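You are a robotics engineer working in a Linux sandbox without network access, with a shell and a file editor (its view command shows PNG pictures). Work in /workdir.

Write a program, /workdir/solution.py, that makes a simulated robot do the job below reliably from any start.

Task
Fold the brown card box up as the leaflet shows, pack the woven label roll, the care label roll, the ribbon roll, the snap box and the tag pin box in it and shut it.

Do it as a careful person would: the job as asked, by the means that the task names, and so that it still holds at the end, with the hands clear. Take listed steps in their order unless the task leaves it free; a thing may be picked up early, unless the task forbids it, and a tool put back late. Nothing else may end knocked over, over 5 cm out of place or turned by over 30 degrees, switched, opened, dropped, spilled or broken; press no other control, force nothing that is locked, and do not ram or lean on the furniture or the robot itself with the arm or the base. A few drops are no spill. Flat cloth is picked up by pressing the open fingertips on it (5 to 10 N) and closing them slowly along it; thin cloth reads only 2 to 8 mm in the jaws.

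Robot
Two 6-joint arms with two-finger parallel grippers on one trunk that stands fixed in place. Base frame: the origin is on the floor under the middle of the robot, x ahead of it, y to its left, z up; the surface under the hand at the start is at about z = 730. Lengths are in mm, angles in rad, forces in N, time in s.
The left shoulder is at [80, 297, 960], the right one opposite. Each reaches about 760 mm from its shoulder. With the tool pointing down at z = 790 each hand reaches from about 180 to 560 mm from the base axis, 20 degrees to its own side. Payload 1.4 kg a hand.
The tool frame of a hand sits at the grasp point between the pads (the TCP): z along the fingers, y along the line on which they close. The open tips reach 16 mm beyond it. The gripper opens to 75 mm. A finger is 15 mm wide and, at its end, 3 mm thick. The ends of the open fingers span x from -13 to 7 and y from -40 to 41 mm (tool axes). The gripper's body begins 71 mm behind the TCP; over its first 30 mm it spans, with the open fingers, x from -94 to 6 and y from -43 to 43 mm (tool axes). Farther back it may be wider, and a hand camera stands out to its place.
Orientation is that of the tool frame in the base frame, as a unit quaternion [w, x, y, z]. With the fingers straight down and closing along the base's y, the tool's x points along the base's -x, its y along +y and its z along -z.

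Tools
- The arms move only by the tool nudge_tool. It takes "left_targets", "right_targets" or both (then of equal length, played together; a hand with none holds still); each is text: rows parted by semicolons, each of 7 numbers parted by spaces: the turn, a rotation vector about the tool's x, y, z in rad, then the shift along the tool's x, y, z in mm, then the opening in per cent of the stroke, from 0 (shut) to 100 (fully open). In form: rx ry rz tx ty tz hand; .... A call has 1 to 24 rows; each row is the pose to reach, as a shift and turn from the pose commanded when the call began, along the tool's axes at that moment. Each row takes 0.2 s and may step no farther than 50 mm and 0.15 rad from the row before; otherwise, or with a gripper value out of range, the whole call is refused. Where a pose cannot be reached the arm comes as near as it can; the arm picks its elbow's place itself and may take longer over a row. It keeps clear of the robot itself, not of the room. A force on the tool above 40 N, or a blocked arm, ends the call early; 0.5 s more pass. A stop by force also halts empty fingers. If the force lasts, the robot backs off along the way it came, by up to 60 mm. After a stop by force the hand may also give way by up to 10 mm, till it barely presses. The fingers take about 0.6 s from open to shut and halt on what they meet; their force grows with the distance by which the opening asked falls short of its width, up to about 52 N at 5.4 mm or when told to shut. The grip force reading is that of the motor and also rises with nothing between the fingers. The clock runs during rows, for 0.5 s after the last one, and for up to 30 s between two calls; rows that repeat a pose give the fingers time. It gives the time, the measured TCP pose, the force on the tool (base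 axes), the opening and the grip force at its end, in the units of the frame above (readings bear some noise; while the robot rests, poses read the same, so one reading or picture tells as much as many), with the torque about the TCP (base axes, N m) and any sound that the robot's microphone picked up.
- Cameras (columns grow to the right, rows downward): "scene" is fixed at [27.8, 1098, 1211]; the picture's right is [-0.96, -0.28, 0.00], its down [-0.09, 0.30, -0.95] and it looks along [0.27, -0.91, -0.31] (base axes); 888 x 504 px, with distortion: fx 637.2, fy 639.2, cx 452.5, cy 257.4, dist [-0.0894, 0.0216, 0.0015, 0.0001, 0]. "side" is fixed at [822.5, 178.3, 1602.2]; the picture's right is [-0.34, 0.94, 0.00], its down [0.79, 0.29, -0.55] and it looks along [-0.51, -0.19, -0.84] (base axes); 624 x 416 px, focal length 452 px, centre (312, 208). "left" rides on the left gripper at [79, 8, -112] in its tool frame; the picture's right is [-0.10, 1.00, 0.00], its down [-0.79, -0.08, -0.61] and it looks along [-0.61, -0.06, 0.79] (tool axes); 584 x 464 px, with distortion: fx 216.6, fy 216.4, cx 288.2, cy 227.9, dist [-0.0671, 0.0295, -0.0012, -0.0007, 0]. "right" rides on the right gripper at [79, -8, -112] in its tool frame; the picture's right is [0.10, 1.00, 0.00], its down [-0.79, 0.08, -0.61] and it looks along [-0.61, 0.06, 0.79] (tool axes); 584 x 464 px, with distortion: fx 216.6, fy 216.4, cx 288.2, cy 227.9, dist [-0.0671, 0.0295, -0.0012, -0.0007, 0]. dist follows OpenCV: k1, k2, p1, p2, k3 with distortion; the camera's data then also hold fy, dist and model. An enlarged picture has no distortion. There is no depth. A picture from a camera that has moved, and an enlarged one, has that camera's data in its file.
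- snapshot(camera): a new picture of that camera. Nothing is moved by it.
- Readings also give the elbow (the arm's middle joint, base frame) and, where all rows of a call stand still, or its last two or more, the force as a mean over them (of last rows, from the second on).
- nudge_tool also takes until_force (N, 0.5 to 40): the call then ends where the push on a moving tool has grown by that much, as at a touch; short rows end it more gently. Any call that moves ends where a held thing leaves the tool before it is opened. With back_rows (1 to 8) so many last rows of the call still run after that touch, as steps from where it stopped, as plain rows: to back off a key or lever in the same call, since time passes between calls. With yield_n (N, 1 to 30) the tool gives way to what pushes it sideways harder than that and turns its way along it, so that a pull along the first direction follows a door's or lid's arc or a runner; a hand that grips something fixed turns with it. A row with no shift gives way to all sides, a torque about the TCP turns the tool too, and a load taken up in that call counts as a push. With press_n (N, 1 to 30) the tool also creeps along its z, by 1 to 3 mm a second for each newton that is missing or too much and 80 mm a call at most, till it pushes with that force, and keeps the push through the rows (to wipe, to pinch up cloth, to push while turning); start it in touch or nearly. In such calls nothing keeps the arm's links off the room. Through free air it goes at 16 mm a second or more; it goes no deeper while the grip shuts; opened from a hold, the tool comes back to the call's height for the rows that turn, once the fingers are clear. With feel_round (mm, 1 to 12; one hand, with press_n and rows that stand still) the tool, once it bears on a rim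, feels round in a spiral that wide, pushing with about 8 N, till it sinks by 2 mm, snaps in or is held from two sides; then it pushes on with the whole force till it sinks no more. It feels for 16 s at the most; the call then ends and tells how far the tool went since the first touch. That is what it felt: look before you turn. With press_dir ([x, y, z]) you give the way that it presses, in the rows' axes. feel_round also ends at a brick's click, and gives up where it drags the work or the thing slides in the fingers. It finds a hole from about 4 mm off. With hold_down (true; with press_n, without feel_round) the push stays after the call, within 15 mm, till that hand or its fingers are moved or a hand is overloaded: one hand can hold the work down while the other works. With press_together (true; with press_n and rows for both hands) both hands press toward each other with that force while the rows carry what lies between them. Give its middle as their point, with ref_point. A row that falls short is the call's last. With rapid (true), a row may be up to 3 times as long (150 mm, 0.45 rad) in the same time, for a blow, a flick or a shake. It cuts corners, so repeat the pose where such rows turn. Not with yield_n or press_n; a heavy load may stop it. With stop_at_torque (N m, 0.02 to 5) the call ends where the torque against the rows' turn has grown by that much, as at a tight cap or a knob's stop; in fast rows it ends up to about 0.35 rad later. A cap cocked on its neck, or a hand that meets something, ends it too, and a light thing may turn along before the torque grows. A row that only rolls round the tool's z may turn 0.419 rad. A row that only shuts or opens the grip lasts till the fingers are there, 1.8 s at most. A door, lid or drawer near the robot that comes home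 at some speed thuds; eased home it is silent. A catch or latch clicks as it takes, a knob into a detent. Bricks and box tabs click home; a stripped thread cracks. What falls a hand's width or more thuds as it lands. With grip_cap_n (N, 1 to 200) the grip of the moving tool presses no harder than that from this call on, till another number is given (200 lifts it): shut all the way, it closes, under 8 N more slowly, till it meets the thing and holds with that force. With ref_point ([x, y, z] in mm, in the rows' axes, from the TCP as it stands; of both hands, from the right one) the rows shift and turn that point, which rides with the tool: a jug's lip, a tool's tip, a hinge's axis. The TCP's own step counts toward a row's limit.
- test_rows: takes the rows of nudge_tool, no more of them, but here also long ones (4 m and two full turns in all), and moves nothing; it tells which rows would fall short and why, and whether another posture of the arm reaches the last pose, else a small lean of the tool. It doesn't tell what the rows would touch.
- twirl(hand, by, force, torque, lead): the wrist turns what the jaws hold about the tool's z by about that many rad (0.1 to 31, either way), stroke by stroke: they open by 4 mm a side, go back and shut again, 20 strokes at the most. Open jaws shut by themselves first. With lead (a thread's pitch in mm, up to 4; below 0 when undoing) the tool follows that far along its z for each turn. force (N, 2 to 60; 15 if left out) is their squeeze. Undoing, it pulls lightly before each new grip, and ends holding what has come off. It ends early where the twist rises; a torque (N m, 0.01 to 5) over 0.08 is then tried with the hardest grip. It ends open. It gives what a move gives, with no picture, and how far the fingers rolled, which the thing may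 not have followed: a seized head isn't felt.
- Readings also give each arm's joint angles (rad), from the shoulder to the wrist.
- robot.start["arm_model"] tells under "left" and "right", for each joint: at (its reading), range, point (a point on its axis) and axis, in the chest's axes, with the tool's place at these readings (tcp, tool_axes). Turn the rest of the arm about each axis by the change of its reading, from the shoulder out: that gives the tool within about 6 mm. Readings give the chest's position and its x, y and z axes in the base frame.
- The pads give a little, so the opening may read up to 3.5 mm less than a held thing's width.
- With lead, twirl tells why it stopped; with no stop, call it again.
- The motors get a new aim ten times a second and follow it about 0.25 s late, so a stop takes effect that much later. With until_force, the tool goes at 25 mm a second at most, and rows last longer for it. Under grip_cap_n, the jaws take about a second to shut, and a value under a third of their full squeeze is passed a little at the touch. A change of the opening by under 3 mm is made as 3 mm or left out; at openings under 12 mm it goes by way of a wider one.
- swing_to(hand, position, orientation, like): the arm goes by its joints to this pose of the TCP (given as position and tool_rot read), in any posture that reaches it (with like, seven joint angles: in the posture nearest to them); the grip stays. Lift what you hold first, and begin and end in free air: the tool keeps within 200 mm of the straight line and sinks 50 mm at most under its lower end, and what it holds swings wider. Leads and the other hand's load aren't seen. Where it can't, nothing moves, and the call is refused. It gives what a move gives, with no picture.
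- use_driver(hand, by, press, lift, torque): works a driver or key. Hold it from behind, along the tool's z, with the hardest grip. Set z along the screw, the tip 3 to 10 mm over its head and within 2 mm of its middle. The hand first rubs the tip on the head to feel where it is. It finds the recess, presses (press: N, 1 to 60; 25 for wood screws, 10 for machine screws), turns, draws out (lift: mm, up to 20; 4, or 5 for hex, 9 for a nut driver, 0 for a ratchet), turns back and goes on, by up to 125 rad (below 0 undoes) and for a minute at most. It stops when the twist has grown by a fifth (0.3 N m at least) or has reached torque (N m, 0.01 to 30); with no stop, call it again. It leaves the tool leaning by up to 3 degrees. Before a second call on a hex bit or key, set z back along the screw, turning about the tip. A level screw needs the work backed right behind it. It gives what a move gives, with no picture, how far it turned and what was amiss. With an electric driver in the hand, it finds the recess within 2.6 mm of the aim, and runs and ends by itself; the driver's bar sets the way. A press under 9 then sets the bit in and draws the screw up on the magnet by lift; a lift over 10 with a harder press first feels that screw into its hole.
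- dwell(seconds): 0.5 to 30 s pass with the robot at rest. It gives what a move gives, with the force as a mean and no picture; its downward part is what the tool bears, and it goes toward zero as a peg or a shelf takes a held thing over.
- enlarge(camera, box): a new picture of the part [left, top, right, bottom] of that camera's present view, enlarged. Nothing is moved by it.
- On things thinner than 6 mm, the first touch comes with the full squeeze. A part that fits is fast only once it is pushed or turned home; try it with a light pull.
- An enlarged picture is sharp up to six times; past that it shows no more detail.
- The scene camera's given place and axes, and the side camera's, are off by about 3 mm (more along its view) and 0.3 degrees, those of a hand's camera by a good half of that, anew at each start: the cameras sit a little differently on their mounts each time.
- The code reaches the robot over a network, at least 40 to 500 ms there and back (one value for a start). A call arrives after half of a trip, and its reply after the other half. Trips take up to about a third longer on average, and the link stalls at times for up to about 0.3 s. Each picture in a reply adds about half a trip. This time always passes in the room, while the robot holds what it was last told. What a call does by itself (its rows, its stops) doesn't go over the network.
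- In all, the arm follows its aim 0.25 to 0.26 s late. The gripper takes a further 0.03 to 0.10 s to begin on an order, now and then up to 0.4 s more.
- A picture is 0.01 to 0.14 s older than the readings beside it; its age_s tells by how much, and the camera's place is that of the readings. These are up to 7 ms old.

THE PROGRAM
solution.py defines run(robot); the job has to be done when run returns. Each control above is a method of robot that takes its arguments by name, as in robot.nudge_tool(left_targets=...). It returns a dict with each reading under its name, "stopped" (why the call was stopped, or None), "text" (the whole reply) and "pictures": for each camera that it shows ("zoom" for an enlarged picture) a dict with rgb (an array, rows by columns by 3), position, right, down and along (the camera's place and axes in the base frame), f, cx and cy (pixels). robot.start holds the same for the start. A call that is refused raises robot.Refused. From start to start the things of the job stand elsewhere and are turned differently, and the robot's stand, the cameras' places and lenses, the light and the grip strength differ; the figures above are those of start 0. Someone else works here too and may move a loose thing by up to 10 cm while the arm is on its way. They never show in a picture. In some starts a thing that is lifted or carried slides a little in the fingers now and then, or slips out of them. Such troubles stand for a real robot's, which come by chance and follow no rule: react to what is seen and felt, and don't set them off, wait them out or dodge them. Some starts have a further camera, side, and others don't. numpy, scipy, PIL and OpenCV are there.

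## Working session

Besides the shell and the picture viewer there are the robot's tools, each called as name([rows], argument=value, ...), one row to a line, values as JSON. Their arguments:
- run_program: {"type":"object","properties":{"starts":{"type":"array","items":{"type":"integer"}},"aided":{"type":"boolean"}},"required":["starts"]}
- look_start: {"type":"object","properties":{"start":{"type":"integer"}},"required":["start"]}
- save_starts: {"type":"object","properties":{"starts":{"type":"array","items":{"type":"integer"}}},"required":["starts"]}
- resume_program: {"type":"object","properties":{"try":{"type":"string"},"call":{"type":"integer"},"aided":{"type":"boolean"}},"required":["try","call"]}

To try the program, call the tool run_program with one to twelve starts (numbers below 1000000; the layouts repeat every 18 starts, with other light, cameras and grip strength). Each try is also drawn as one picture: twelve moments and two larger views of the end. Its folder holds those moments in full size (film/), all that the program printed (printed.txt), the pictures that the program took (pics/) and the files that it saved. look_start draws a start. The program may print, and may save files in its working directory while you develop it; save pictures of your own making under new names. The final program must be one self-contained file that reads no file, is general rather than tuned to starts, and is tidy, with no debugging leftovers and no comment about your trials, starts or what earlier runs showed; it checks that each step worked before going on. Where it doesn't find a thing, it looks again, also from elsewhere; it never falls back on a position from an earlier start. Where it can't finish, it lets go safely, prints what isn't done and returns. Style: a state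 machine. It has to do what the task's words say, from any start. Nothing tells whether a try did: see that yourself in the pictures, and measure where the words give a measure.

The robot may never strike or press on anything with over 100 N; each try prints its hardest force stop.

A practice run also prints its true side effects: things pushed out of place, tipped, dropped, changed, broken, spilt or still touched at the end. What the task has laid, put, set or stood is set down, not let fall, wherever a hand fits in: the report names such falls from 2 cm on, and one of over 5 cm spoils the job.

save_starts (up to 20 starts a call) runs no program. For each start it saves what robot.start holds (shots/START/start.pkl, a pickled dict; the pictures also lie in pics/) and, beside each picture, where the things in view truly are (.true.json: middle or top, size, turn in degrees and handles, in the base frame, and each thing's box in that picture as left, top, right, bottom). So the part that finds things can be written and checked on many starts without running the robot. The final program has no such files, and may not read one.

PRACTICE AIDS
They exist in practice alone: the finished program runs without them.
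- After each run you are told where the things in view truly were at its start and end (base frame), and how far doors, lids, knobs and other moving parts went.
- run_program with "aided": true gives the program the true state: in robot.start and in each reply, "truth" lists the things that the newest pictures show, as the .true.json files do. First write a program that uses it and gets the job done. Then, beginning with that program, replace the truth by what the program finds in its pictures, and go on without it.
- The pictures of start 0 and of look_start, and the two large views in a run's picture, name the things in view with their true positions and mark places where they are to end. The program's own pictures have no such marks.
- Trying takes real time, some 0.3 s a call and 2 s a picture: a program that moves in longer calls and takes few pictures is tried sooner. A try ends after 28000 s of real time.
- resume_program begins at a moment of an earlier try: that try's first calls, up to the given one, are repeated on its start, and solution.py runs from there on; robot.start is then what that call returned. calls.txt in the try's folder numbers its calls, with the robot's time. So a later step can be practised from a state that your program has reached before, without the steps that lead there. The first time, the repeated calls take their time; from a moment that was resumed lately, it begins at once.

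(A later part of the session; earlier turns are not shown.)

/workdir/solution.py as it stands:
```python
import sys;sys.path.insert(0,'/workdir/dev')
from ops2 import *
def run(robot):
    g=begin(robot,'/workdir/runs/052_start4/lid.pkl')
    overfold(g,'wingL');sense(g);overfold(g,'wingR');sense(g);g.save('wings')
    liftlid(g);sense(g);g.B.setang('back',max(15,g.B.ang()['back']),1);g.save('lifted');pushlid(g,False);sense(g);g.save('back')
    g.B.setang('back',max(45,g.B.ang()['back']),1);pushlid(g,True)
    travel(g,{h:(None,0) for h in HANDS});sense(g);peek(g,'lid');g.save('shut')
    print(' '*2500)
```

```bash
cd /workdir && cat dev/ops2.py
```

```text
from ops import *
def tr(g):
    return truth(g.call('enlarge',camera='side',box=[150,100,620,400]))
def sense(g,tag=''):
    t=tr(g);sync(g,t);print(tag,'=>',{k:(round(v) if k!='box' else [round(a) for a in v]) for k,v in t.items() if k=='box' or abs(v)>1.5});return t
def wrap(a): return (a+np.pi)%(2*np.pi)-np.pi
def boxat(b): return T_(Rz(b[2]),[b[0],b[1],TABLE+1.5])
def drag(g,goal,edge=250,F=9,mu=.45):
    B=g.B;b0=B.x[B.ix['box']].copy();delta=np.r_[np.subtract(goal[:2],b0[:2]),wrap(goal[2]-b0[2])];obst=standing(B);w=60
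    def grab(c,b,z=1.5):
        p,roll,lat=c;return boxat(b)@tool([*p,z+6*abs(lat)],[lat*np.cos(roll),lat*np.sin(roll),-1],[np.cos(roll),np.sin(roll),0])
    spots=[(x,y) for x in(-45,0,45) for y in((-20,30,80,150) if B.ang()['back']<3 else(-10,20))]
    for part in(1,.7,.45,.25):
        b1=b0+part*delta;work=[]
        for h in HANDS:
            c=[(np.hypot(p[0],p[1]-40)/15+40*lat**2,[(grab((p,r,lat),b0),w),(grab((p,r,lat),b1),w),(grab((p,r,lat),b0,60),w)],(p,r,lat)) for p in spots for r in np.arange(12)*np.pi/6 for lat in(0,-.3) if min(app(boxat(b),[*p,0])[0] for b in(b0,b1))>edge+35]
            work+=ranked(B,h,c)
        work=[o for o in sorted(work,key=lambda o:-o[0]) if o[4]>8 and rate(B,o[2],[(grab(o[3],b0),w)],obst)[0]>5]
        if work: break
    h,c=work[0][2:4];print('drag',h,c,part,'score %.0f'%work[0][4])
    travel(g,{h:(grab(c,b0,60),w/.75),OTHER[h]:(None,0)});look(g,[h]);b0=B.x[B.ix['box']].copy();delta=np.r_[b1[:2]-b0[:2],wrap(b1[2]-b0[2])];b1=b0+delta
    T=grab(c,b0);g.move(h,[grab(c,b0,10),T,(T,at(T,tip(T),-F*UP))],speed=80,hold=1)
    n=int(max(2,np.hypot(*delta[:2])/15,abs(delta[2])/.08));Ts=[grab(c,b0+delta*(i+1)/n) for i in range(n)];T1=Ts[-1]
    run=tip(T1)-tip(T);f=mu*F*run/max(np.linalg.norm(run),25)
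    g.move(h,[(T,at(T,tip(T),f-F*UP)) for T in Ts],hold=1)
    for i in range(4):
        e=(tip(T1)-tip(g.pose(h)))*[1,1,0];show(g,h,'e%s f%s'%(e.round(),f.round(1)))
        if np.linalg.norm(e)<8: break
        q=g.q(h);_,P,A=chain(h,q);J=np.cross(A,tip(T1)-P).T;C=(J/STIFF@J.T/1000)[:2,:2]
        f=f+np.r_[.8*np.linalg.solve(C,e[:2]),0];f*=min(1,9/np.linalg.norm(f));g.move(h,[(T1,at(T1,tip(T1),f-F*UP))],hold=1)
    T=g.pose(h);T[2,3]=T1[2,3];g.des[h]=B.motor(h,T);g.move(h,[(T,at(T,tip(T),-F*UP))]*2+[T,raised(T,10),raised(T,60)],speed=80)
    B.reset(B.ix['box'],b1,[6,6,.05])
def stations(name,H,B):
    along=CREASE[name][2]
    return [np.sign(H[:3,1]@B.box()[:3,1])*s for s in(0,13,26)] if along is None else along
def prise(g,name,hands=HANDS,pivot=None):
    B=g.B;H=hinge(g,name);L,length=CREASE[name][:2];lift=2*length/L;d=min(26,68-L)
    pinch=min(20,lift/.7*1.8);shove=min(4,pinch*.25);pivot=pivot or(8 if name=='flap' else 11)
    def anchor(c,t,w,f=0,gr=0,z=1.5,sh=0):
        s,lat,sx=c;t=np.radians(t);z+=6*abs(lat);T=inframe(H,[-d,s,z],[np.sin(t),lat,-np.cos(t)],[1,0,0],w,sx)
        F=H[:3,:3]@[-shove*(gr==0)*(f>0),0,-f]
        return (T,at(T,app(H,[-d+sh*w,s+6*np.sign(lat),0]),F),gr)
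    obst=standing(B);work=[]
    for h in hands:
        work+=ranked(B,h,[(200*c[1]**2+abs(c[0])/20,[key(anchor(c,-2,75,PRESS,sh=.2),75),key(anchor(c,12,62,PRESS),62),(anchor(c,-2,75,z=55)[0],75)],c) for c in product(stations(name,H,B),(-.3,-.15,0,.15,.3),(1,-1))],obst)
    w=max(work,key=lambda o:o[0]);h,c=w[2:4];print('prise',name,h,c,'score %.0f'%w[4])
    approach(g,h,anchor(c,-2.3,75)[0],100);look(g,[h]);H=hinge(g,name)
    g.move(h,[anchor(c,-2.3,75,gr=100,z=10)],speed=80,hold=1)
    g.move(h,[anchor(c,-2.3,75,gr=100),anchor(c,-2.3,75,6,100,sh=.4)],speed=40,hold=1)
    g.move(h,[anchor(c,-2.3,75,PRESS,100,sh=.4)]*2,speed=40)
    g.move(h,[anchor(c,-2.3,d+L,PRESS,sh=.25)]*5,speed=40,grip_cap_n=pinch)
    w=g.r[h+'_gripper_width'];d=float(np.clip(w-L,15,38))
    way=[anchor(c,t,w-t/4,PRESS) for t in np.linspace(-2.3,pivot,5)[1:]];f=way[-1]
    g.move(h,way+[f]*3,turn=.3,speed=60);w1=g.r[h+'_gripper_width'];show(g,h,'pivot w%.1f'%w)
    g.move(h,[(f[0],f[1],100),(f[0],f[1]/2,100),anchor(c,pivot,75,5,100),anchor(c,pivot,75,0,100,z=10),anchor(c,0,75,0,100,z=60)],turn=.4,speed=90)
    return w1>w-12
def bend(g,name,hands=HANDS,spots=None,edge=250):
    B=g.B;H=hinge(g,name);L,length,_,final=CREASE[name];lift=2*length/L;r=L-9;side='side' in name;a0=max(10,B.ang()[name])
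    def spot(c,x,z,f=0,fz=0):
        s,lat,sx=c;return inframe(H,[x,s,z+6*abs(lat)],[-.12,lat,-1],[-1,0,0],75,-sx),app(H,[x,s,z]),H[:3,:3]@[-f,0,fz],100
    push=lambda *a:loaded(*spot(*a))
    def arc(c,a):
        m=lift*(1 if a0<25 else np.clip((a-a0+5)/(a0*.67+10),.1,1));n=m*np.interp(a,[135,150],[1.05,3.2 if side else 1.3]);a=np.radians(a);co,si=np.cos(a),np.sin(a)
        if a<np.pi/2: return spot(c,L*co+1.5*si,min(L*si-8,r),m*(1.15-.2*si),.36*m*co)
        return spot(c,r*co+1.5*si,r*si-1.5*co,n*si*(.9 if a<2.3 else .6),n*co)
    x0=L*np.cos(np.radians(a0))+9;z0=max(0,min(r-4,L*np.sin(np.radians(a0))-12))
    A=B.ang();A[name]=final;A.update({'ear'+e+name[-1]:-76 for e in'FB' if side})
    obst=standing(B,skip=[n for n in NAMES if NAMES.index(n) in MOVES[name]]);late=standing(B,A,skip=[name]);work=[]
    for h in hands:
        work+=ranked(B,h,[(80*c[1]**2+abs(c[0])/20,[key(push(c,x0,z0,lift),75),key(loaded(*arc(c,100)),75),key(loaded(*arc(c,final)),75),(push(c,10,85)[0],75)],c) for c in product(stations(name,H,B),(-.3,-.15,0,.15,.3),(1,-1)) if rate(B,h,[(arc(c,final)[0],75)],late)[0]>3],obst)
    work.sort(key=lambda o:-o[0])
    if spots is None: spots=[app(inv(B.box())@H,[-x,y,0])[:2] for x in(95,135) for y in(-48,48)] if name!='flap' else [(x,y) for x in(-55,0,55) for y in (130,160)]
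    spots=[p for p in spots if app(B.box(),[*p,0])[0]>edge+15]
    sc,w,o,gap=pair(work,holders(g,spots,obst,[OTHER[h] for h in hands],H[:3,0]*lift*.5));h,c,k,Th=w[2],w[3],o[2],o[3]
    print('bend',name,h,c,'score %.0f %.0f gap %.0f'%(w[4],o[4],gap),app(inv(B.box()),tip(Th)).round(),Th[:3,2].round(2))
    approach(g,h,push(c,x0,z0)[0],100,k,Th,up=60);look(g,[h]);H=hinge(g,name)
    g.play({h:g.line(h,[push(c,x0,z0+8),push(c,x0,z0,0,-float(z0==0))],speed=70),k:g.line(k,hold(g,k,Th),speed=80)},hold=1)
    way=[push(c,x0-9,z0,lift*1.1)]*int(a0<40)+[loaded(*arc(c,a)) for a in np.arange(min(70,a0+5),76,5)]
    g.play({h:g.line(h,way,speed=30),k:g.line(k,[hold(g,k,Th,H[:3,0]*lift*.5)[-1]])});show(g,h,'pushed')
    e,ex=follow(g,h,[[arc(c,a) for a in(83,92,100)]],tol=99);ex=ex*.5;ex-=H[:3,0]*max(0,ex@H[:3,0])
    def over(a):
        T,p,f,gr=arc(c,a);hz=lift*np.interp(a,[100,135,150,final],[.95,.85,.7,.3]);v=np.interp(a,[100,125,138,148,final],[.1*lift,.5*lift,lift,13 if side else 1.3*lift,21 if side else 2*lift])
        return loaded(T,p,ex-hz*H[:3,0]-v*UP,gr)
    g.move(h,[over(a) for a in np.arange(105,136,5)],speed=30);show(g,h,'135')
    g.move(h,[over(a) for a in np.linspace(139,final,6)],speed=30,hold=5)
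    show(g,h,'held')
    g.move(h,[push(c,-r*.6,r),push(c,0,L+8),push(c,10,L+14),push(c,10,85)],speed=80);g.move(k,unhold(g,k))
    B.setang(name,.6*(final-12),6)
def fold(g,name,want,edge=250):
    for i in range(3):
        a=sense(g,name).get(name,0)
        if a>want: return True
        if a<4 and not prise(g,name): continue
        if a<4: sense(g,'prised')
        bend(g,name,edge=edge)
    return sense(g,name).get(name,0)>want
def bring(g,goal,edge=250):
    goal=np.r_[goal[:2],np.radians(goal[2])]
    for i in range(4):
        sense(g,'bring');b=g.B.x[g.B.ix['box']]
        if np.hypot(*(b-goal)[:2])<15 and abs(wrap(b[2]-goal[2]))<.1: return
        drag(g,goal,edge)
HULL=np.array([[6-t*(12+.85*d),y*(1.5+.14*d),-d] for d in range(0,57,8) for t in(0,.25,.5,.75,1) for y in(1,-1)])
def ear(g,name,hands=HANDS,final=142,edge=250):
    B=g.B;H=hinge(g,name);L=58 if 'F' in name else 52;r=L-11;sx=1 if name[-1]=='R' else -1;sy=-1 if 'F' in name else 1
    upright=hinge(g,name,{'side'+name[-1]:90});a0=B.ang()[name]
    def contact(c,a,H):
        R=Rz(c[1]*np.radians(a)*sx*sy)@c[0];a=np.radians(a);d=H[:3,:3]@[np.cos(a),0,np.sin(a)];n=H[:3,:3]@[-np.sin(a),0,np.cos(a)];up=np.sign(H[2,1])*H[:3,1]
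        P=HULL@R.T;u,v,z=r+P@d,P@n,11+P@up;m=(u<L+2)&(z<46-np.maximum(0,u-L+20)/2);lead=v[m].max();m&=v>lead-.7
        p=H[:3,3]+r*d-12*up-n*(lead+1.5);p[2]=max(p[2],TABLE+11)
        return R,p,n,(z[m]/np.maximum(u[m],5)).max()*np.cos(a),u[m].min()
    def spot(c,a,f=0,gap=0):
        R,p,n=contact(c,a,H)[:3];p=p-gap*n;return T_(R,p-16*R[:,2]),p,n*f,0
    def P(*a,**k): T,p,f,gr=spot(*a,**k);return (T,at(T,p,f),gr)
    obst=standing(B,skip=[name]);work=[];mid=app(H,[25,0,25])
    for h in hands:
        c=[]
        for o,sd,ro,k in product((-.15,0,.2,.4,.6,.8),(-.4,-.2,0,.2,.4),np.arange(-4,5)*.45,(0,.4)):
            C=(lean(B,h,mid,o,sd,ro)[:3,:3],k);tips=max(contact(C,a,upright)[3] for a in(10,30,50))
            if tips>.8: continue
            arm=min(contact(C,a,H)[4] for a in(80,110,final))
            if arm>20: c.append((4*abs(o)+6*abs(sd)+25*tips+.3*(r-arm),[(P(C,a0,gap=9)[0],0),(P(C,70)[0],0),key(P(C,final,2.5),0),(raised(P(C,a0,gap=9)[0],60),0)],C))
        work+=ranked(B,h,c,obst)
    work.sort(key=lambda o:-o[0])
    spots=[p for p in [(-sx*40,-sy*35),(0,-sy*35),(-sx*40,0)]+[(x*sx,150 if sy<0 else -95) for x in(0,-50)] if app(B.box(),[*p,0])[0]>edge+15]
    sc,w,o,gap=pair(work,holders(g,spots,standing(B),[OTHER[h] for h in hands]));h,c,k,Th=w[2],w[3],o[2],o[3]
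    print(name,h,c[0][:,0].round(2),c[0][:,2].round(2),c[1],'%.2f'%max(contact(c,a,upright)[3] for a in(10,30,50)),'score %.0f %.0f %.0f gap %.0f'%(w[0],w[4],o[4],gap),app(inv(B.box()),tip(Th)).round(),Th[:3,2].round(2))
    approach(g,h,P(c,a0,gap=9)[0],0,k,Th,60);look(g,[h]);H=hinge(g,name)
    g.play({h:g.line(h,[P(c,a0,gap=9)],speed=80),k:g.line(k,hold(g,k,Th),speed=80)})
    follow(g,h,[[spot(c,a,1.8) for a in np.linspace(a0,a1,n)] for a0,a1,n in ((a0,100,12),(110,final,4))],tol=7,speed=50,most=5,tries=2)
    g.move(h,[(g.aim(h),g.push[h])],hold=1)
    T=P(c,55)[0];g.move(h,[P(c,115,1),P(c,85),T,raised(T,60)],speed=80);g.move(k,unhold(g,k))
    B.setang(name,.6*(final-12),8)
def frontplan(g,keys,cands,hands=HANDS,counter=4,edge=250,spots=(30,45)):
    B=g.B;H=hinge(g,'front');obst=standing(B,skip=['front','top','inner']);work=[]
    for h in hands: work+=ranked(B,h,[(80*c[1]**2+abs(c[0])/20,keys(c),c) for c in cands],obst)
    work.sort(key=lambda o:-o[0]);spots=[p for p in product((-35,0,35),spots) if app(B.box(),[*p,0])[0]>edge+15]
    sc,w,o,gap=pair(work,holders(g,spots,obst,[OTHER[h] for h in hands],H[:3,0]*counter))
    print('front',w[2],w[3],'score %.0f %.0f gap %.0f'%(w[4],o[4],gap),app(inv(B.box()),tip(o[3])).round(),o[3][:3,2].round(2))
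    return w[2],w[3],o[2],o[3]
def loaded(T,p,f,gr): return (T,at(T,p,f),gr)
def liftfront(g,first,hands=HANDS,Hf=10.5,tilt=.12,top=25):
    B=g.B;H=hinge(g,'front');R=95.5;lift=4.1
    def spot(c,x,z,f=0,fz=0):
        s,lat,sx=c;return inframe(H,[x,s,z+6*abs(lat)],[-tilt,lat,-1],[-1,0,0],60,-sx),app(H,[x,s,z]),H[:3,:3]@[-f,0,fz],80
    push=lambda *a:loaded(*spot(*a))
    def chord(c,a,f):
        m=lift*min(1,a/17);a=np.radians(a);return push(c,(R-1)*np.cos(a),(R-1)*np.sin(a)-1.5,f,m/np.cos(a)-f*np.tan(a))
    def arc(c,a):
        a=np.radians(a);return spot(c,(R-1)*np.cos(a)+2*np.sin(a),(R-1)*np.sin(a)*.9-4,lift*(1.7-.6*np.sin(a)),lift*.3*np.cos(a))
    h,c,k,Th=frontplan(g,lambda c:[key(push(c,R,0,7),60),key(chord(c,top,Hf) if first else loaded(*arc(c,90)),60),(push(c,R+8,60)[0],60)],list(product((-15,0,15),(-.3,-.15,0,.15,.3),(1,-1))),hands)
    approach(g,h,push(c,R+9,0)[0],80,k,Th,60);look(g,[h]);H=hinge(g,'front')
    g.play({h:g.line(h,[push(c,R+9,8),push(c,R+9,0,0,-2)],speed=70),k:g.line(k,hold(g,k,Th),speed=80)},hold=1)
    g.play({h:g.line(h,[push(c,R,0,5,-2)],speed=30),k:g.line(k,[hold(g,k,Th,H[:3,0]*4)[-1]])},hold=1);show(g,h,'touch')
    if first:
        g.move(h,[push(c,R,0,Hf,-1)]*3+[chord(c,a,Hf) for a in np.linspace(2,top,13)]+[chord(c,top,Hf)]*5+[chord(c,top,8)],speed=60);show(g,h,'lifted')
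        g.move(h,[chord(c,top-8,6),chord(c,8,3),push(c,R+12,8),push(c,R+14,60)],speed=80)
    else:
        g.move(h,[loaded(*arc(c,a)) for a in range(6,61,3)],speed=60);show(g,h,'pushed')
        follow(g,h,[[arc(c,a) for a in(68,76,84)],[arc(c,a) for a in(88,92)]],tol=5);g.move(h,[(g.aim(h),g.push[h])],hold=4);show(g,h,'held')
        g.move(h,[loaded(*arc(c,75)),push(c,55,72),push(c,85,70),push(c,85,125)],speed=100)
    g.move(k,unhold(g,k))
def chainpoint(f,t,i,rho,off=0):
    a=np.radians(np.cumsum([f,t,i]));p=np.array([45,6.7,rho])@np.c_[np.cos(a),np.sin(a)];n=np.array([-np.sin(a[2]),np.cos(a[2])])
    return p-off*n,n
def rollfront(g,hands=HANDS):
    B=g.B;H=hinge(g,'front');A=B.ang();f0,t0,i0=A['front'],A['top'],A['inner']
    def spot(c,x,z,fx=0,fz=0,w=50,tilt=0):
        s,lat,sx=c;return inframe(H,[x,s,z+6*abs(lat)],[-tilt,lat,-1],[1,0,0],w,sx),app(H,[x,s,z]),H[:3,:3]@[fx,0,fz],w/.75
    push=lambda *a,**k:loaded(*spot(*a,**k))
    def on(c,f,t,i,F,w=50):
        p,n=chainpoint(f,t,i,34,2);d=n if f+t+i<180 else np.array([0,-1.])
        return spot(c,p[0]+2*max(0,-n[0]),p[1],*(F*d),w,np.interp(f+t+i,[60,100,130,175],[0,.25,.25,0]))
    e=chainpoint(f0,t0,i0,47,2)[0];z0=chainpoint(f0,t0,i0,30)[0][1];x0=max(e[0],45*np.cos(np.radians(f0)))+12;t1=max(t0+10,15)
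    h,c,k,Th=frontplan(g,lambda c:[key(push(c,x0,z0),50),key(loaded(*on(c,91,max(t1,30),8,9.5)),50),key(loaded(*on(c,91,90,40,14,36)),36),(push(c,x0,z0+45)[0],50)],list(product((-15,0,15),(-.3,-.15,0,.15,.3),(1,-1))),hands,3,spots=(20,38))
    approach(g,h,push(c,x0,z0)[0],50/.75,k,Th,45);look(g,[h]);H=hinge(g,'front')
    g.play({h:g.line(h,[push(c,x0,z0)],speed=70),k:g.line(k,hold(g,k,Th,H[:3,0]*3),speed=80)},hold=1)
    g.move(h,[loaded(*on(c,f,t0+(t1-t0)*u,i0+6*u,4.8*min(1,.3+u))) for u in np.linspace(0,1,9) for f in[f0+u*(91-f0)]],speed=60);show(g,h,'up')
    ts=np.linspace(t1,90,7)
    e,ex=follow(g,h,[[on(c,91,t,i0+8,9.5) for t in ts[:4]],[on(c,91,t,i0+8,11) for t in ts[4:]]],tries=2,tol=5,most=11,tag='over');hpeek(g,h,'flat',(100,100,480,400))
    e,ex=follow(g,h,[[on(c,91,90,i,13,w) for i,w in((20,48),(30,44),(38,38),(46,34))]],ex*[.5,.5,1],tol=5,most=5,tag='down');hpeek(g,h,'down',(100,100,480,400))
    z=chainpoint(91,90,46,34,2)[0][1]
    g.move(h,[push(c,2-w,z-(34-w)/6,2,-4-w/4,w) for w in(28,22,16,10)]+[push(c,-8,z-4,0,-3,10)[:2]+(0,)]*6,grip_cap_n=200);show(g,h,'shut');print(g.r['text'][-200:]);hpeek(g,h,'shut',(100,100,480,400))
    g.move(h,[push(c,-22,z,0,0,38)]*4+[push(c,-22,95,0,0,38)],speed=80);g.move(k,unhold(g,k))
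def upright(g,name,hands=HANDS,to=95):
    B=g.B;H=hinge(g,name);obst=standing(B,skip=[name]);work=[]
    for h in hands:
        work+=ranked(B,h,[(30*lat**2+abs(s)/10,[(face(H,88,26,s,lat,sx),34),(face(H,to,26,s,lat,sx),3),(raised(face(H,88,26,s,lat,sx),55),34)],(s,lat,sx)) for s,lat,sx in product((-20,0,20),(-.5,-.25,0,.25,.5),(1,-1))],obst)
    w=max(work,key=lambda o:o[0]);h,c=w[2:4];print('upright',name,h,c,'score %.0f'%w[4])
    approach(g,h,face(H,88,26,*c),45);look(g,[h]);H=hinge(g,name);T=face(H,88,26,*c);T1=face(H,to,26,*c)
    g.move(h,[T],speed=80,hold=1);g.move(h,[(T,None,0)]*4+[(T1,[0,0,-2],0)]*3,grip_cap_n=20);show(g,h,'tilted')
    g.move(h,[(face(H,90,26,*c),[0,0,-1],0)]*2+[(face(H,90,26,*c),None,40)]*3+[raised(T,60)],speed=100)
def rollfront(g,hands=HANDS):
    B=g.B;H=hinge(g,'front');A=B.ang();f0,t0,i0=A['front'],A['top'],A['inner']
    def spot(c,x,z,fx=0,fz=0,w=50,tilt=0):
        s,lat,sx=c;return inframe(H,[x,s,z+6*abs(lat)],[-tilt,lat,-1],[1,0,0],w,sx),app(H,[x,s,z]),H[:3,:3]@[fx,0,fz],w/.75
    push=lambda *a,**k:loaded(*spot(*a,**k))
    def on(c,f,t,i,F,w=50):
        p,n=chainpoint(f,t,i,34,2);d=n if f+t+i<180 else np.array([0,-1.])
        return spot(c,p[0]+2*max(0,-n[0]),p[1],*(F*d),w,np.interp(f+t+i,[60,100,130,175,220],[0,.25,.25,0,-.08]))
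    e=chainpoint(f0,t0,i0,47,2)[0];z0=chainpoint(f0,t0,i0,30)[0][1];x0=max(e[0],45*np.cos(np.radians(f0)))+12;t1=max(t0+10,15)
    h,c,k,Th=frontplan(g,lambda c:[key(push(c,x0,z0),50),key(loaded(*on(c,91,max(t1,30),8,9.5)),50),key(loaded(*on(c,91,90,40,14,36)),36),(push(c,x0,z0+45)[0],50)],list(product((-15,0,15),(-.3,-.15,0,.15,.3),(1,-1))),hands,3,spots=(20,38))
    approach(g,h,push(c,x0,z0)[0],50/.75,k,Th,45);look(g,[h]);H=hinge(g,'front')
    g.play({h:g.line(h,[push(c,x0,z0)],speed=70),k:g.line(k,hold(g,k,Th,H[:3,0]*3),speed=80)},hold=1)
    g.move(h,[loaded(*on(c,f,t0+(t1-t0)*u,i0+6*u,4.8*min(1,.3+u))) for u in np.linspace(0,1,9) for f in[f0+u*(91-f0)]],speed=60);show(g,h,'up')
    ts=np.linspace(t1,90,7)
    g.move(h,[loaded(*on(c,91,t,i0+8,8.5)) for t in ts[:4]],speed=40);show(g,h,'over')
    g.move(h,[loaded(*on(c,91,t,i0+8,10)) for t in ts[4:]],speed=40);show(g,h,'over');hpeek(g,h,'flat',(100,100,480,400))
    for i,w,F in((25,46,12),(40,40,15),(50,34,17)): g.move(h,[loaded(*on(c,91,90,i,F,w))],speed=30,hold=1,grip_cap_n=25);show(g,h,'down%d'%i)
    hpeek(g,h,'down',(100,100,480,400))
    for i,F in((60,12),(70,10),(80,8),(90,7),(100,6)):
        x,z=chainpoint(91,90,min(i,90),34,2)[0];g.move(h,[push(c,x,z,0,-F,-x-(i-90)*.5*(i>90),-.08)],speed=30,hold=2);show(g,h,'in%d'%i)
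    hpeek(g,h,'shut',(100,100,480,400))
    g.move(h,[push(c,-22,z,0,0,38)]*4+[push(c,-22,95,0,0,38)],speed=80);g.move(k,unhold(g,k))
def overfold(g,name,hands=HANDS,edge=250,final=168):
    B=g.B;H=hinge(g,name);L,length=CREASE[name][:2];lift=2*length/L;r=L-11;a0=B.ang()[name]
    def spot(c,x,z,f=0,fz=0):
        s,lat,sx=c;return inframe(H,[x,s,z+6*abs(lat)],[-.12,lat,-1],[-1,0,0],50,-sx),app(H,[x,s,z]),H[:3,:3]@[-f,0,fz],50/.75
    push=lambda *a:loaded(*spot(*a))
    def arc(c,a):
        m=2*length/r*np.clip((a-a0+3)/(a0*.67+10),0,1)*np.interp(a,[140,final],[.9,1.4]);a=np.radians(a);co,si=np.cos(a),np.sin(a)
        if a<np.pi/2: return push(c,L*co+1.5*si,L*si-11,m*r/L,0)
        return push(c,r*co+1.5*si,r*si-1.5*co,m*np.sin(a+.15)*.85,m*np.cos(a+.15))
    x0=max(0,L*np.cos(np.radians(a0)))+10;z0=L*np.sin(np.radians(a0))-11
    obst=standing(B,skip=[name]);work=[]
    for h in hands:
        work+=ranked(B,h,[(80*c[1]**2+abs(c[0])/10,[key(push(c,x0,z0),50),key(arc(c,110),50),key(arc(c,final),50),(push(c,10,85)[0],50)],c) for c in product(stations(name,H,B),(-.3,-.15,0,.15,.3),(1,-1))],obst)
    work.sort(key=lambda o:-o[0])
    spots=[app(inv(B.box())@H,[-x,y,0])[:2] for x in(95,135) for y in(-48,48)] if name!='flap' else [(x,y) for x in(-55,0,55) for y in (130,160)]
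    sc,w,o,gap=pair(work,holders(g,[p for p in spots if app(B.box(),[*p,0])[0]>edge+15],obst,[OTHER[h] for h in hands],H[:3,0]*lift*.5));h,c,k,Th=w[2],w[3],o[2],o[3]
    print('overfold',name,h,c,'score %.0f %.0f gap %.0f'%(w[4],o[4],gap))
    approach(g,h,push(c,x0,z0)[0],50/.75,k,Th,up=60);look(g,[h]);H=hinge(g,name)
    g.play({h:g.line(h,[push(c,x0,z0)],speed=70),k:g.line(k,hold(g,k,Th,H[:3,0]*lift*.4),speed=80)},hold=1)
    for a1,a2 in((a0,100),(106,135),(141,final)): g.move(h,[arc(c,a) for a in np.linspace(a1,a2,6)],speed=30,hold=3*(a2==final));show(g,h,'a%d'%a2)
    g.move(h,[push(c,-r,6),push(c,-r*.6,r),push(c,0,L+8),push(c,10,L+14),push(c,10,85)],speed=80);g.move(k,unhold(g,k))
def lidpoint(b,l,rho,off=1.5):
    b,t=np.radians([b,b+l]);n=np.array([-np.sin(t),np.cos(t)])
    return 45.1*np.array([np.cos(b),np.sin(b)])+rho*np.array([np.cos(t),np.sin(t)])-off*n,n
def withang(B,**k): return {**B.ang(),**k}
def liftlid(g,hands=HANDS):
    B=g.B
    def grip(c,b,gr=0):
        l=min(b,10);Hf=hinge(g,'flap',withang(B,back=b,lid=l));T=face(Hf,92-(b+l)*.45,21,*c)
        return (T,at(T,tip(T),Hf[:3,2]*2.3*min(1,b/12)),gr)
    obst=standing(B,skip=['flap']);work=[]
    for h in hands: work+=ranked(B,h,[(30*c[1]**2+abs(c[0])/10,[key(grip(c,0),30),key(grip(c,40),30),(raised(grip(c,0)[0],50),30)],c) for c in product((-30,0,30),(-.3,0,.3),(1,-1))],obst)
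    work.sort(key=lambda o:-o[0])
    sc,w,o,gap=pair(work,holders(g,list(product((-35,0,35),(0,25))),obst,[OTHER[h] for h in hands]));h,c,k,Th=w[2],w[3],o[2],o[3]
    print('liftlid',h,c,'score %.0f %.0f gap %.0f'%(w[4],o[4],gap),app(inv(B.box()),tip(Th)).round(),Th[:3,2].round(2))
    approach(g,h,grip(c,0)[0],40,k,Th);look(g,[h])
    g.play({h:g.line(h,[grip(c,0,40)],speed=70),k:g.line(k,hold(g,k,Th),speed=80)},hold=1)
    g.move(h,[grip(c,0)]*4+[grip(c,b) for b in range(4,41,4)],speed=80,hold=1,grip_cap_n=20);show(g,h,'lifted')
    T=grip(c,20)[0];g.move(h,[grip(c,30),(T,None,0)]+[(T,None,60)]*3+[backed(T,50)],speed=80);g.move(k,unhold(g,k))
def pushlid(g,shut,hands=HANDS):
    B=g.B;H=hinge(g,'back');A=B.ang();b0,l0=A['back'],A['lid'];rho=103
    def spot(c,x,z,fx=0,fz=0,w=30):
        s,lat,sx=c;T=inframe(H,[x,s,z+6*abs(lat)],[-.1,lat,-1],[-1,0,0],w,-sx);return (T,at(T,app(H,[x,s,z]),H[:3,:3]@[fx,0,fz]),w/.75)
    def on(c,b,l,F,gap=0):
        if b+l<90: p,n=lidpoint(b,l,123);return spot(c,p[0]+gap,p[1]-20,*(F*unit(n*[1,.4]))*(1+.8*n[1]))
        p,n=lidpoint(b,l,rho);return spot(c,p[0]+gap,p[1],*(F*(n+[0,-.45*abs(n[0])])),np.interp(l,[20,50],[30,0]))
    bs=np.linspace(b0,90,int((90-b0)/4)+2);rise=lambda c:[on(c,b,l0+8*min(1,(b-b0)/12),2.3*min(1,(b-b0+4)/(b0*.67+12))) for b in bs]
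    last=88 if shut else l0+12;obst=standing(B,skip=['back','lid','flap','wingL','wingR']);work=[]
    for h in hands: work+=ranked(B,h,[(80*c[1]**2+abs(c[0])/10,[key(on(c,b0,l0,0,12),30),key(on(c,90,l0+8,3),30),key(on(c,90,(l0+last)/2,4),10),key(on(c,90,last,4),0)],c) for c in product((-40,-20,0,20,40),(-.3,0,.3),(1,-1))],obst)
    work.sort(key=lambda o:-o[0]);late=np.concatenate([standing(B,withang(B,back=91,lid=l)) for l in np.linspace(l0,last+5,4)])
    hs=holders(g,list(product((-35,0,35),(-40,-20,0))),late,[OTHER[h] for h in hands],H[:3,0]*2) if not shut else holders(g,[(x,-65) for x in(-50,-25,0,25,50)],late,[OTHER[h] for h in hands],H[:3,0]*3,z=46.5,sides=(.4,.6,.8))
    sc,w,o,gap=pair(work,hs);h,c,k,Th=w[2],w[3],o[2],o[3]
    print('pushlid',h,c,'score %.0f %.0f gap %.0f'%(w[4],o[4],gap),app(inv(B.box()),tip(Th)).round(),Th[:3,2].round(2))
    approach(g,h,on(c,b0,l0,0,14)[0],40,k,Th);look(g,[k]);H=hinge(g,'back')
    g.play({h:g.line(h,[on(c,b0,l0,0,14)],speed=70),k:g.line(k,hold(g,k,Th,H[:3,0]*(2+shut),12 if shut else PRESS),speed=80)},hold=1)
    g.move(h,rise(c),speed=80);show(g,h,'up')
    if shut:
        for ls in((15,22,30,38,45),(50,55,60),(65,70),(75,80),(85,90)):
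            g.move(h,[on(c,90,l,3.6) for l in ls],speed=60);show(g,h,'lid%d'%ls[-1])
            if ls[-1]==60: g.move(k,[(g.aim(k),[0,0,-2]),backed(g.aim(k),50)])
        T=g.aim(h);g.move(h,[(T,at(T,tip(T),-10*UP))],hold=3);show(g,h,'pressed');peek(g,'pressed',cam='scene');g.move(h,[T,raised(T,60)],speed=50);show(g,h,'free')
    else:
        g.move(h,[on(c,90,last,3.2)],hold=3);show(g,h,'held')
        p=lidpoint(50,l0,135)[0];g.move(h,[on(c,70,l0,1),on(c,50,l0,0,10),spot(c,p[0]+15,p[1]+45)],speed=100);g.move(k,unhold(g,k))
```

```bash
cd /workdir && cat dev/plan.py dev/kin.py dev/xp.py dev/dry.py dev/log.sh
```

```text
from core import *
from itertools import product
from scipy.spatial.distance import cdist
UP=np.array([0,0,1.])
FINGER=np.array([[0,0,11,5],[-3,1,0,9],[-8,2,-14,12],[-8,4,-32,14],[-30,4,-28,13],[-8,8,-48,17],[-40,8,-48,18],[-72,8,-52,17]],float)
PALM=np.array([[x,y,-70,20] for x in(-78,-55,-32,-8) for y in(-24,0,24)]+[[-44,0,z,30] for z in(-100,-120,-140,-166,-185)]+[[88,0,-122,18]]+[[x,0,-122,8] for x in(0,18,36,54,70)],float)
RADII=np.r_[FINGER[:,3],FINGER[:,3],PALM[:,3],[30]*3,[32]*3,25,[32]*9]
TIPS=np.r_[0:5,8:13]
GUARD=RADII+np.r_[[-10]*16,[-5]*3,[-14]*9,-14,-8,2,2,5,-8,[-3]*5,0,0,6,0,3,1,7,[0]*9]
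def balls(h,q,w=0):
    T,P,A=chain(h,q);x0=SGN[h]*A[4];f=FINGER[:,:3]+[0,w/2,0]
    return np.r_[app(T,np.r_[f,f*[1,-1,1],PALM[:,:3]]),P[4]-np.outer([30,45,65],x0),P[3]+np.outer([0,-20,20],A[3]),[(P[3]+P[4])/2-x0*40],P[2]+np.outer(np.linspace(0,.9,9),P[3]-P[2])]
def shelfgap(C): return np.maximum(C[...,0]-170,C[...,2]-875)-RADII
def armgap(A,B,R=RADII):
    n=len(RADII);return (cdist(np.reshape(A,(-1,3)),np.reshape(B,(-1,3))).reshape(len(A),n,len(B),n).min((0,2))-R[:,None]-R).min()
def _grid():
    k=[];P=[]
    for i,n in enumerate(NAMES):
        O=np.array(PANELS[n][3],np.float32);lo,hi=O.min(0),O.max(0)
        G=[p for p in product(*[np.linspace(a,b,int((b-a)/12)+2) for a,b in zip(lo,hi)]) if cv2.pointPolygonTest(O,p,True)>-1]
        k+=[i]*len(G);P+=G
    return np.array(k),np.c_[P,np.zeros(len(P))]
GRID=_grid()
def standing(B,ang=None,skip=()):
    P=place(frames(B.ang() if ang is None else ang),*GRID);m=(P[:,2]>6)&~np.isin(GRID[0],[NAMES.index(n) for n in skip])
    return app(B.box(),P[m])
def rate(B,h,keys,obst=None,alone=0):
    """score (about mm of slack) and spheres (true, commanded) of key poses (T,opening mm[,wrench])"""
    sc=25;S=[];K=[]
    for T,w,*f in keys:
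        q=B.motor(h,T);m=margin(q)
        if m<.03: return -99,None
        C=balls(h,q,w);S.append(C);K.append(C);far=np.ones(len(C),bool);far[TIPS]=False
        if f:
            J=jac(h,q);qc=q+(J[:3].T@f[0][:3]/1000+J[3:].T@f[0][3:])/STIFF;K[-1]=balls(h,qc,w)
            sc=min(sc,margin(qc)*100,shelfgap(K[-1]).min(),(.27-np.abs(qc-q).max())*300)
        sc=min(sc,(m-.05)*100,(q[2]-.5)*60,shelfgap(C).min()-5,(C[:,2]-RADII-TABLE)[far].min()-3)
        if obst is not None and len(obst): sc=min(sc,(cdist(C[far],obst).min(1)-RADII[far]).min()*1.5)
    return sc,(np.array(S[alone:]),np.array(K[alone:]))
def ranked(B,h,cands,obst=None,alone=0):
    """cands: (cost, keys, data) -> best first (score, spheres, hand, data)"""
    out=[]
    for cost,keys,data in cands:
        sc,S=rate(B,h,keys,obst,alone)
        if S is not None: out.append((sc-cost,S,h,data,sc))
    return sorted(out,key=lambda o:-o[0])
def pair(workers,holders):
    best=None
    for w in workers[:12]:
        for o in holders[OTHER[w[2]]]:
            base=w[0]+.5*o[0]
            if best and base<=best[0]: break
            gap=min(armgap(w[1][0],o[1][0])+4,armgap(w[1][1],o[1][1],GUARD));sc=base-max(0,30-gap)*.5-max(0,18-gap)*3
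            if best is None or sc>best[0]: best=(sc,w,o,gap)
    if best is None: raise Short('no way to place both hands')
    return best
import numpy as np
from scipy.spatial.transform import Rotation as Rot
SGN={'left':-1.0,'right':1.0}
LO=np.array([-2.583,-1.536,0.035,-1.536,0.035,-2.059]);HI=np.array([3.019,2.059,3.054,1.536,3.107,2.059])
def Rx(a): c,s=np.cos(a),np.sin(a); return np.array([[1,0,0],[0,c,-s],[0,s,c]])
def Ry(a): c,s=np.cos(a),np.sin(a); return np.array([[c,0,s],[0,1,0],[-s,0,c]])
def Rz(a): c,s=np.cos(a),np.sin(a); return np.array([[c,-s,0],[s,c,0],[0,0,1]])
def T_(R=np.eye(3),p=(0,0,0)):
    T=np.eye(4);T[:3,:3]=R;T[:3,3]=p;return T
def inv(T): return T_(T[:3,:3].T,-T[:3,:3].T@T[:3,3])
DOWN=np.diag([-1.,1,-1])
def chain(h,q):
    s=SGN[h];Z=Rz(s*q[0]);b=np.array([60,-s*300,960.])
    sh=b+Z@[20,0,0];el=sh+Z@Ry(q[1])@[0,0,264];w4=el+Z@Ry(q[1]+q[2]-0.24)@[0,0,252.24]
    R0=Z@Ry(q[1]+q[2]+q[3]);W=w4+R0@[0,0,74]
    R=R0@Rx(s*(q[4]-np.pi/2))@Rz(s*q[5]);p=W+R@[44,0,166.3]
    pts=[b,sh,el,w4,W,W];ax=[np.array([0,0,s]),Z[:,1],Z[:,1],Z[:,1],s*R0[:,0],s*R[:,2]]
    return T_(R,p),np.array(pts),np.array(ax)
def fk(h,q): return chain(h,q)[0]
def jac(h,q):
    T,P,A=chain(h,q); return np.r_[np.cross(A,T[:3,3]-P).T,A.T]
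def ik(h,T):
    s=SGN[h];R=T[:3,:3];W=T[:3,3]-R@[44,0,166.3]-[60,-s*300,960.]
    yaw=np.arctan2(W[1],W[0]);M=Rz(-yaw)@R;z=M[:,2]
    pit=np.arctan2(z[0],z[2]); pit=(pit+np.pi/4)%(2*np.pi)-np.pi/4
    a5=-np.arcsin(np.clip(z[1],-1,1));N=Rx(-a5)@Ry(-pit)@M;a6=np.arctan2(N[1,0],N[0,0])
    r=np.hypot(W[0],W[1])-20-74*np.sin(pit);hh=W[2]-74*np.cos(pit)
    c=(r*r+hh*hh-264**2-252.24**2)/(2*264*252.24)
    if abs(c)>1: return None
    e=np.arccos(c);q1=np.arctan2(r,hh)-np.arctan2(252.24*np.sin(e),264+252.24*c);q2=e+0.24
    return np.array([s*yaw,q1,q2,pit-q1-q2,np.pi/2+s*a5,s*a6])
def margin(q): return -9 if q is None else min((q-LO).min(),(HI-q).min())
def readT(r,h):
    w=r[h+'_tool_rot'];return T_(Rot.from_quat([w[1],w[2],w[3],w[0]]).as_matrix(),r[h+'_position'])
def readq(r,h): return np.delete(np.array(r[h+'_joint angles']),2)
def quat(R): x=Rot.from_matrix(R).as_quat(); return [float(x[3]),float(x[0]),float(x[1]),float(x[2])]
def rv(R): return Rot.from_matrix(R).as_rotvec()
def vr(v): return Rot.from_rotvec(v).as_matrix()
def interp(A,B,t): return T_(A[:3,:3]@vr(t*rv(A[:3,:3].T@B[:3,:3])),A[:3,3]+t*(B[:3,3]-A[:3,3]))
def rowtext(C,Ts,g):
    out=[]
    for i,T in enumerate(Ts):
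        D=inv(C)@T; out.append(' '.join('%.5f'%v for v in rv(D[:3,:3]))+' '+' '.join('%.2f'%v for v in D[:3,3])+' %.1f'%(g[i] if np.ndim(g) else g))
    return '; '.join(out)
from core import *
np.set_printoptions(precision=1,suppress=True,linewidth=200)
def calib(g):
    B=g.B;initbox(g)
    for c in ('scene','left','right','side'): B.fit([B.take(g.robot.start['pictures'][c],c)])
    c=B.box()[:3,3]
    for h in HANDS:
        s=-SGN[h];o=OTHER[h]
        g.play({o:g.joints(o,tool([300,-s*330,900],[0,0,-1],[-1,0,0]),0)})
        for p,z,x in [([20,s*60,110],[0,0,-1],[-1,0,0]),([60,s*20,80],[.3,-.4*s,-1],[-1,.6*s,0]),([20,-20*s,70],[.4,0,-1],[-.5,s,0])]:
            g.play({h:g.joints(h,tool(c+p,z,x),0)},hold=1);B.fit([g.pic(h)])
    g.play({'right':g.joints('right',tool([300,-330,900],[0,0,-1],[-1,0,0]),0)})
def bt(g,p,z,x): return g.B.box()@tool(p,z,x)
def bv(g,v): return g.B.box()[:3,:3]@np.asarray(v,float)
def btip(g,h): return app(inv(g.B.box()),tip(g.pose(h)))
def peek(g,tag='',cam='side',at=(0,0,20),w=330,hs=HANDS):
    p=g.robot.start['pictures'].get(cam) if not hasattr(g,'cams') else g.cams[cam]
    X=app(inv(camT(p))@g.B.box(),[at]);u=proj(p,X)[0];r=w/2*p['f']/X[0,2];H,W=p['rgb'].shape[:2]
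    z=g.call('enlarge',camera=cam,box=[int(max(0,u[0]-r)),int(max(0,u[1]-r/1.5)),int(min(W-1,u[0]+r)),int(min(H-1,u[1]+r/1.5))])
    t=truth(z);g.k=getattr(g,'k',0)+1
    im=z['pictures']['zoom']['rgb'][...,::-1].copy();cv2.imwrite('k%02d_%s.jpg'%(g.k,tag),cv2.convertScaleAbs(im,alpha=1.15))
    print(g.k,tag,{k:v for k,v in t.items() if k=='box' or abs(v)>1.5},*[(h[0],btip(g,h).round(1).tolist(),g.r[h+'_contact_force']) for h in hs])
    return t
def begin(robot,f=None):
    g=Rig(robot,pickle.load(open(f,'rb')) if f else None)
    if not f: g.cams={c:dict(p) for c,p in robot.start['pictures'].items()}
    g.k=0
    return g
def pad(g,p,z,n,w,sx=1):
    """pose whose finger has its inner tip edge at p (box frame), pad facing n; w opening mm; sx picks the roll"""
    z=unit(z);n=unit(np.asarray(n,float)-z*(z@np.asarray(n,float)));y=sx*n
    return g.B.box()@T_(np.stack([np.cross(y,z),y,z],1),np.asarray(p,float)+n*w/2-16*z)
def padtip(g,h,sx=1):
    return app(inv(g.B.box())@g.pose(h),[0,-sx*g.r[h+'_gripper_width']/2,16])
def hpeek(g,h,tag,box=(150,130,430,330)):
    z=g.call('enlarge',camera=h,box=list(box));g.k+=1;t=truth(z)
    cv2.imwrite('k%02d_%s.jpg'%(g.k,tag),cv2.convertScaleAbs(z['pictures']['zoom']['rgb'][...,::-1].copy(),alpha=1.15));return t
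def at(T,p,f):
    """wrench about the TCP of T for force f applied at base point p"""
    return np.r_[f,np.cross((np.asarray(p)-T[:3,3])/1000,f)]
def bp(g,p): return app(g.B.box(),p)
def show(g,h,tag,pic=False,cam=None):
    if cam: t=peek(g,tag,cam=cam,hs=[h]);return t
    if pic: t=hpeek(g,h,tag,(110,110,450,360))
    else: t=truth(g.call('enlarge',camera='side',box=[150,100,620,400]))
    r=g.r;old=getattr(g,'old',{});g.old=t
    print(tag,{k:v for k,v in t.items() if k not in old or np.abs(np.subtract(v,old[k])).max()>.4},padtip(g,h,1).round(1),padtip(g,h,-1).round(1),r[h+'_contact_force'],r[h+'_gripper_width'],r[h+'_grip_force'])
    return t
def sync(g,t):
    b=t['box'];g.B.reset(g.B.ix['box'],[b[0],b[1],np.radians(b[3])],[1,1,.01])
    for k,v in t.items():
        if k!='box': g.B.setang(k,v,1)


def foldup(g,h,h0,u,L,sx,lat=0,over=20,cycles=7,name='',F=27,cap=14,tm=18,until=200):
    u=np.r_[u,0.];v=np.cross([0,0,1.],u);h0=np.r_[h0,0.]
    def P(d,t,w,f=0,gr=None,z=1.5,sh=0):
        t=np.radians(t);p=h0-d*u+[0,0,z];T=pad(g,p,np.sin(t)*u+lat*v-[0,0,np.cos(t)],u,w,sx)
        return (T,at(T,bp(g,p+sh*w*u),[0,0,-f]),w/.75 if gr is None else gr)
    def width(d,t,e):
        for a in np.radians(np.arange(0,130)):
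            x,z=d+L*np.cos(a),L*np.sin(a)-3;c,s=np.cos(np.radians(t)),np.sin(np.radians(t))
            if z*c-x*s>=e: return x*c+z*s
        return d
    a0=0;w0=75;t0=-2.3
    for c in range(cycles):
        hz=L*np.cos(np.radians(a0));d=min(28,75-hz-7);last=a0>=38
        if c==0: g.play({h:g.joints(h,P(d,t0,w0,z=60)[0],w0/.75)})
        g.move(h,[P(d,t0,w0,z=10)],speed=60)
        g.move(h,[P(d,t0,w0)]+[P(d,t0,w0,F,sh=.1)]*2+[P(d,t0,d+hz,F,0,sh=.1)]*5,speed=40,grip_cap_n=cap);show(g,h,'pinch%d'%c)
        e=L*np.sin(np.radians(a0));t=over if last else tm;d=g.r[h+'_gripper_width']-hz
        way=[P(d,x,width(d,x,e),F,0) for x in np.linspace(t0,t,9)[1:]];way+=way[-1:]*2
        if last: way+=[P(d,t,d*np.cos(np.radians(t))+3,F,0)]*7
        w=55 if last else 75;f=way[-1]
        g.move(h,way+[(f[0],f[1],w/.75),(f[0],f[1]/2,w/.75),P(d,t,w,5),P(d,t,w,z=8)],turn=.3,speed=60)
        if last: g.move(h,[P(d+10,t,55,z=60)])
        t=show(g,h,'rest%d'%c);a0=t.get(name,a0+20);sync(g,t)
        if last or a0<1 or a0>until: break
    return t

def hinge(g,name,ang=None):
    """frame of a crease in the base frame: x outward along the parent, y along the crease, z the parent's inner normal"""
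    par,p,a,P=PANELS[name];F=frames(g.B.ang() if ang is None else ang)[par];a=np.r_[a,0.];u=np.cross([0,0,1.],a)
    P=np.c_[np.array(P,float),np.zeros(len(P))];p=np.r_[p,0.];on=P[np.abs((P-p)@u)<.1]
    return g.B.box()@F@T_(np.stack([u,-a,[0,0,1.]],1),on.mean(0))
def face(H,a,r,s=0,lat=0,sx=1,off=0):
    """jaws astride a panel at a degrees, TCP r from the crease"""
    a=np.radians(a);d=np.array([np.cos(a),0,np.sin(a)]);n=np.array([-np.sin(a),0,np.cos(a)])
    z=-unit(d+[0,lat,0]);y=sx*n
    return H@T_(np.stack([np.cross(y,z),y,z],1),r*d+[0,s,0]+off*n)
def park(g,h):
    T=g.aim(h).copy();T[2,3]+=70;g.move(h,[T])
    g.play({h:g.joints(h,tool([300,-SGN[h]*330,900],[0,0,-1],[-1,0,0]))})
"""dry run: python3 dev/dry.py START  (kinematics only, no physics, no fits)"""
import sys,os,json,glob,runpy,pickle
sys.path.insert(0,'/workdir/dev')
import core
from core import *
class Fake:
    class Refused(Exception): pass
    def __init__(s,n):
        s.start=pickle.load(open(f'/workdir/shots/{n}/start.pkl','rb'))
        s.start['truth']=sum([json.load(open(f))['things'] for f in glob.glob(f'/workdir/shots/{n}/pics/*.true.json')],[])
        s.T={h:readT(s.start,h) for h in HANDS};s.g={h:75 for h in HANDS};s.t=0
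    def rep(s):
        r={'stopped':None,'text':'t: 0','t':s.t,'truth':s.start['truth'],'pictures':{}}
        for h in HANDS:
            q=ik(h,s.T[h]);q=np.zeros(6) if q is None else q
            r.update({h+'_position':s.T[h][:3,3].tolist(),h+'_tool_rot':quat(s.T[h][:3,:3]),h+'_joint angles':np.insert(q,2,0).tolist(),h+'_contact_force':[0,0,0],h+'_ft_torque':[0,0,0],h+'_grip_force':0,h+'_gripper_width':s.g[h]})
        return r
    def nudge_tool(s,**k):
        for h in HANDS:
            if h+'_targets' in k:
                R=[np.array(x.split(),float) for x in k[h+'_targets'].split(';')];assert len(R)<=24
                s.T[h]=s.T[h]@expT(R[-1][:6]);s.g[h]=R[-1][6]*.75 or max(3,s.g[h]-8)
        return s.rep()
    def swing_to(s,hand,position,orientation,like=None): s.T[hand]=T_(Rot.from_quat(np.roll(orientation,-1)).as_matrix(),position);return s.rep()
    def dwell(s,**k): return s.rep()
    def test_rows(s,**k): return {'text':''}
    def snapshot(s,camera): return {'pictures':{camera:dict(s.start['pictures'][camera])},'truth':s.start['truth']}
    def enlarge(s,camera,box): return {'pictures':{'zoom':dict(s.start['pictures'][camera])},'truth':s.start['truth']}
core.Belief.fit=lambda s,*a,**k:(1,100,s.x)
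_cmd=core.Rig.command
core.Rig.command=lambda s,h,q,push,most=0:fk(h,q)
import xp
def _sync(g,t): pass
xp.sync=_sync
core.Rig.settle=lambda s,*a,**k:0
os.makedirs('/tmp/dry',exist_ok=True);os.chdir('/tmp/dry')
import io,contextlib
f=Fake(int(sys.argv[1]));o=io.StringIO()
_init=core.Rig.__init__
def init(s,robot,state=None):
    _init(s,robot,state)
    if state: f.T=dict(s.cmd);s.r=f.rep()
core.Rig.__init__=init
try:
    with contextlib.redirect_stdout(o): runpy.run_path('/workdir/solution.py')['run'](f)
    print('\n'.join(l for l in o.getvalue().split('\n') if 'score' in l or 'route' in l));print('dry ok')
except Exception:
    import traceback;print(o.getvalue()[-300:]);print(''.join(traceback.format_exc().splitlines(True)[-14:]))
#!/bin/bash
# compact view of the newest run's log
d=$(ls -d /workdir/runs/* | tail -1); sed -E "s/'//g; s/ +/ /g; s/\[ /[/g; s/\.0([],}])/\1/g" $d/printed.txt | cut -c1-${1:-150}
```

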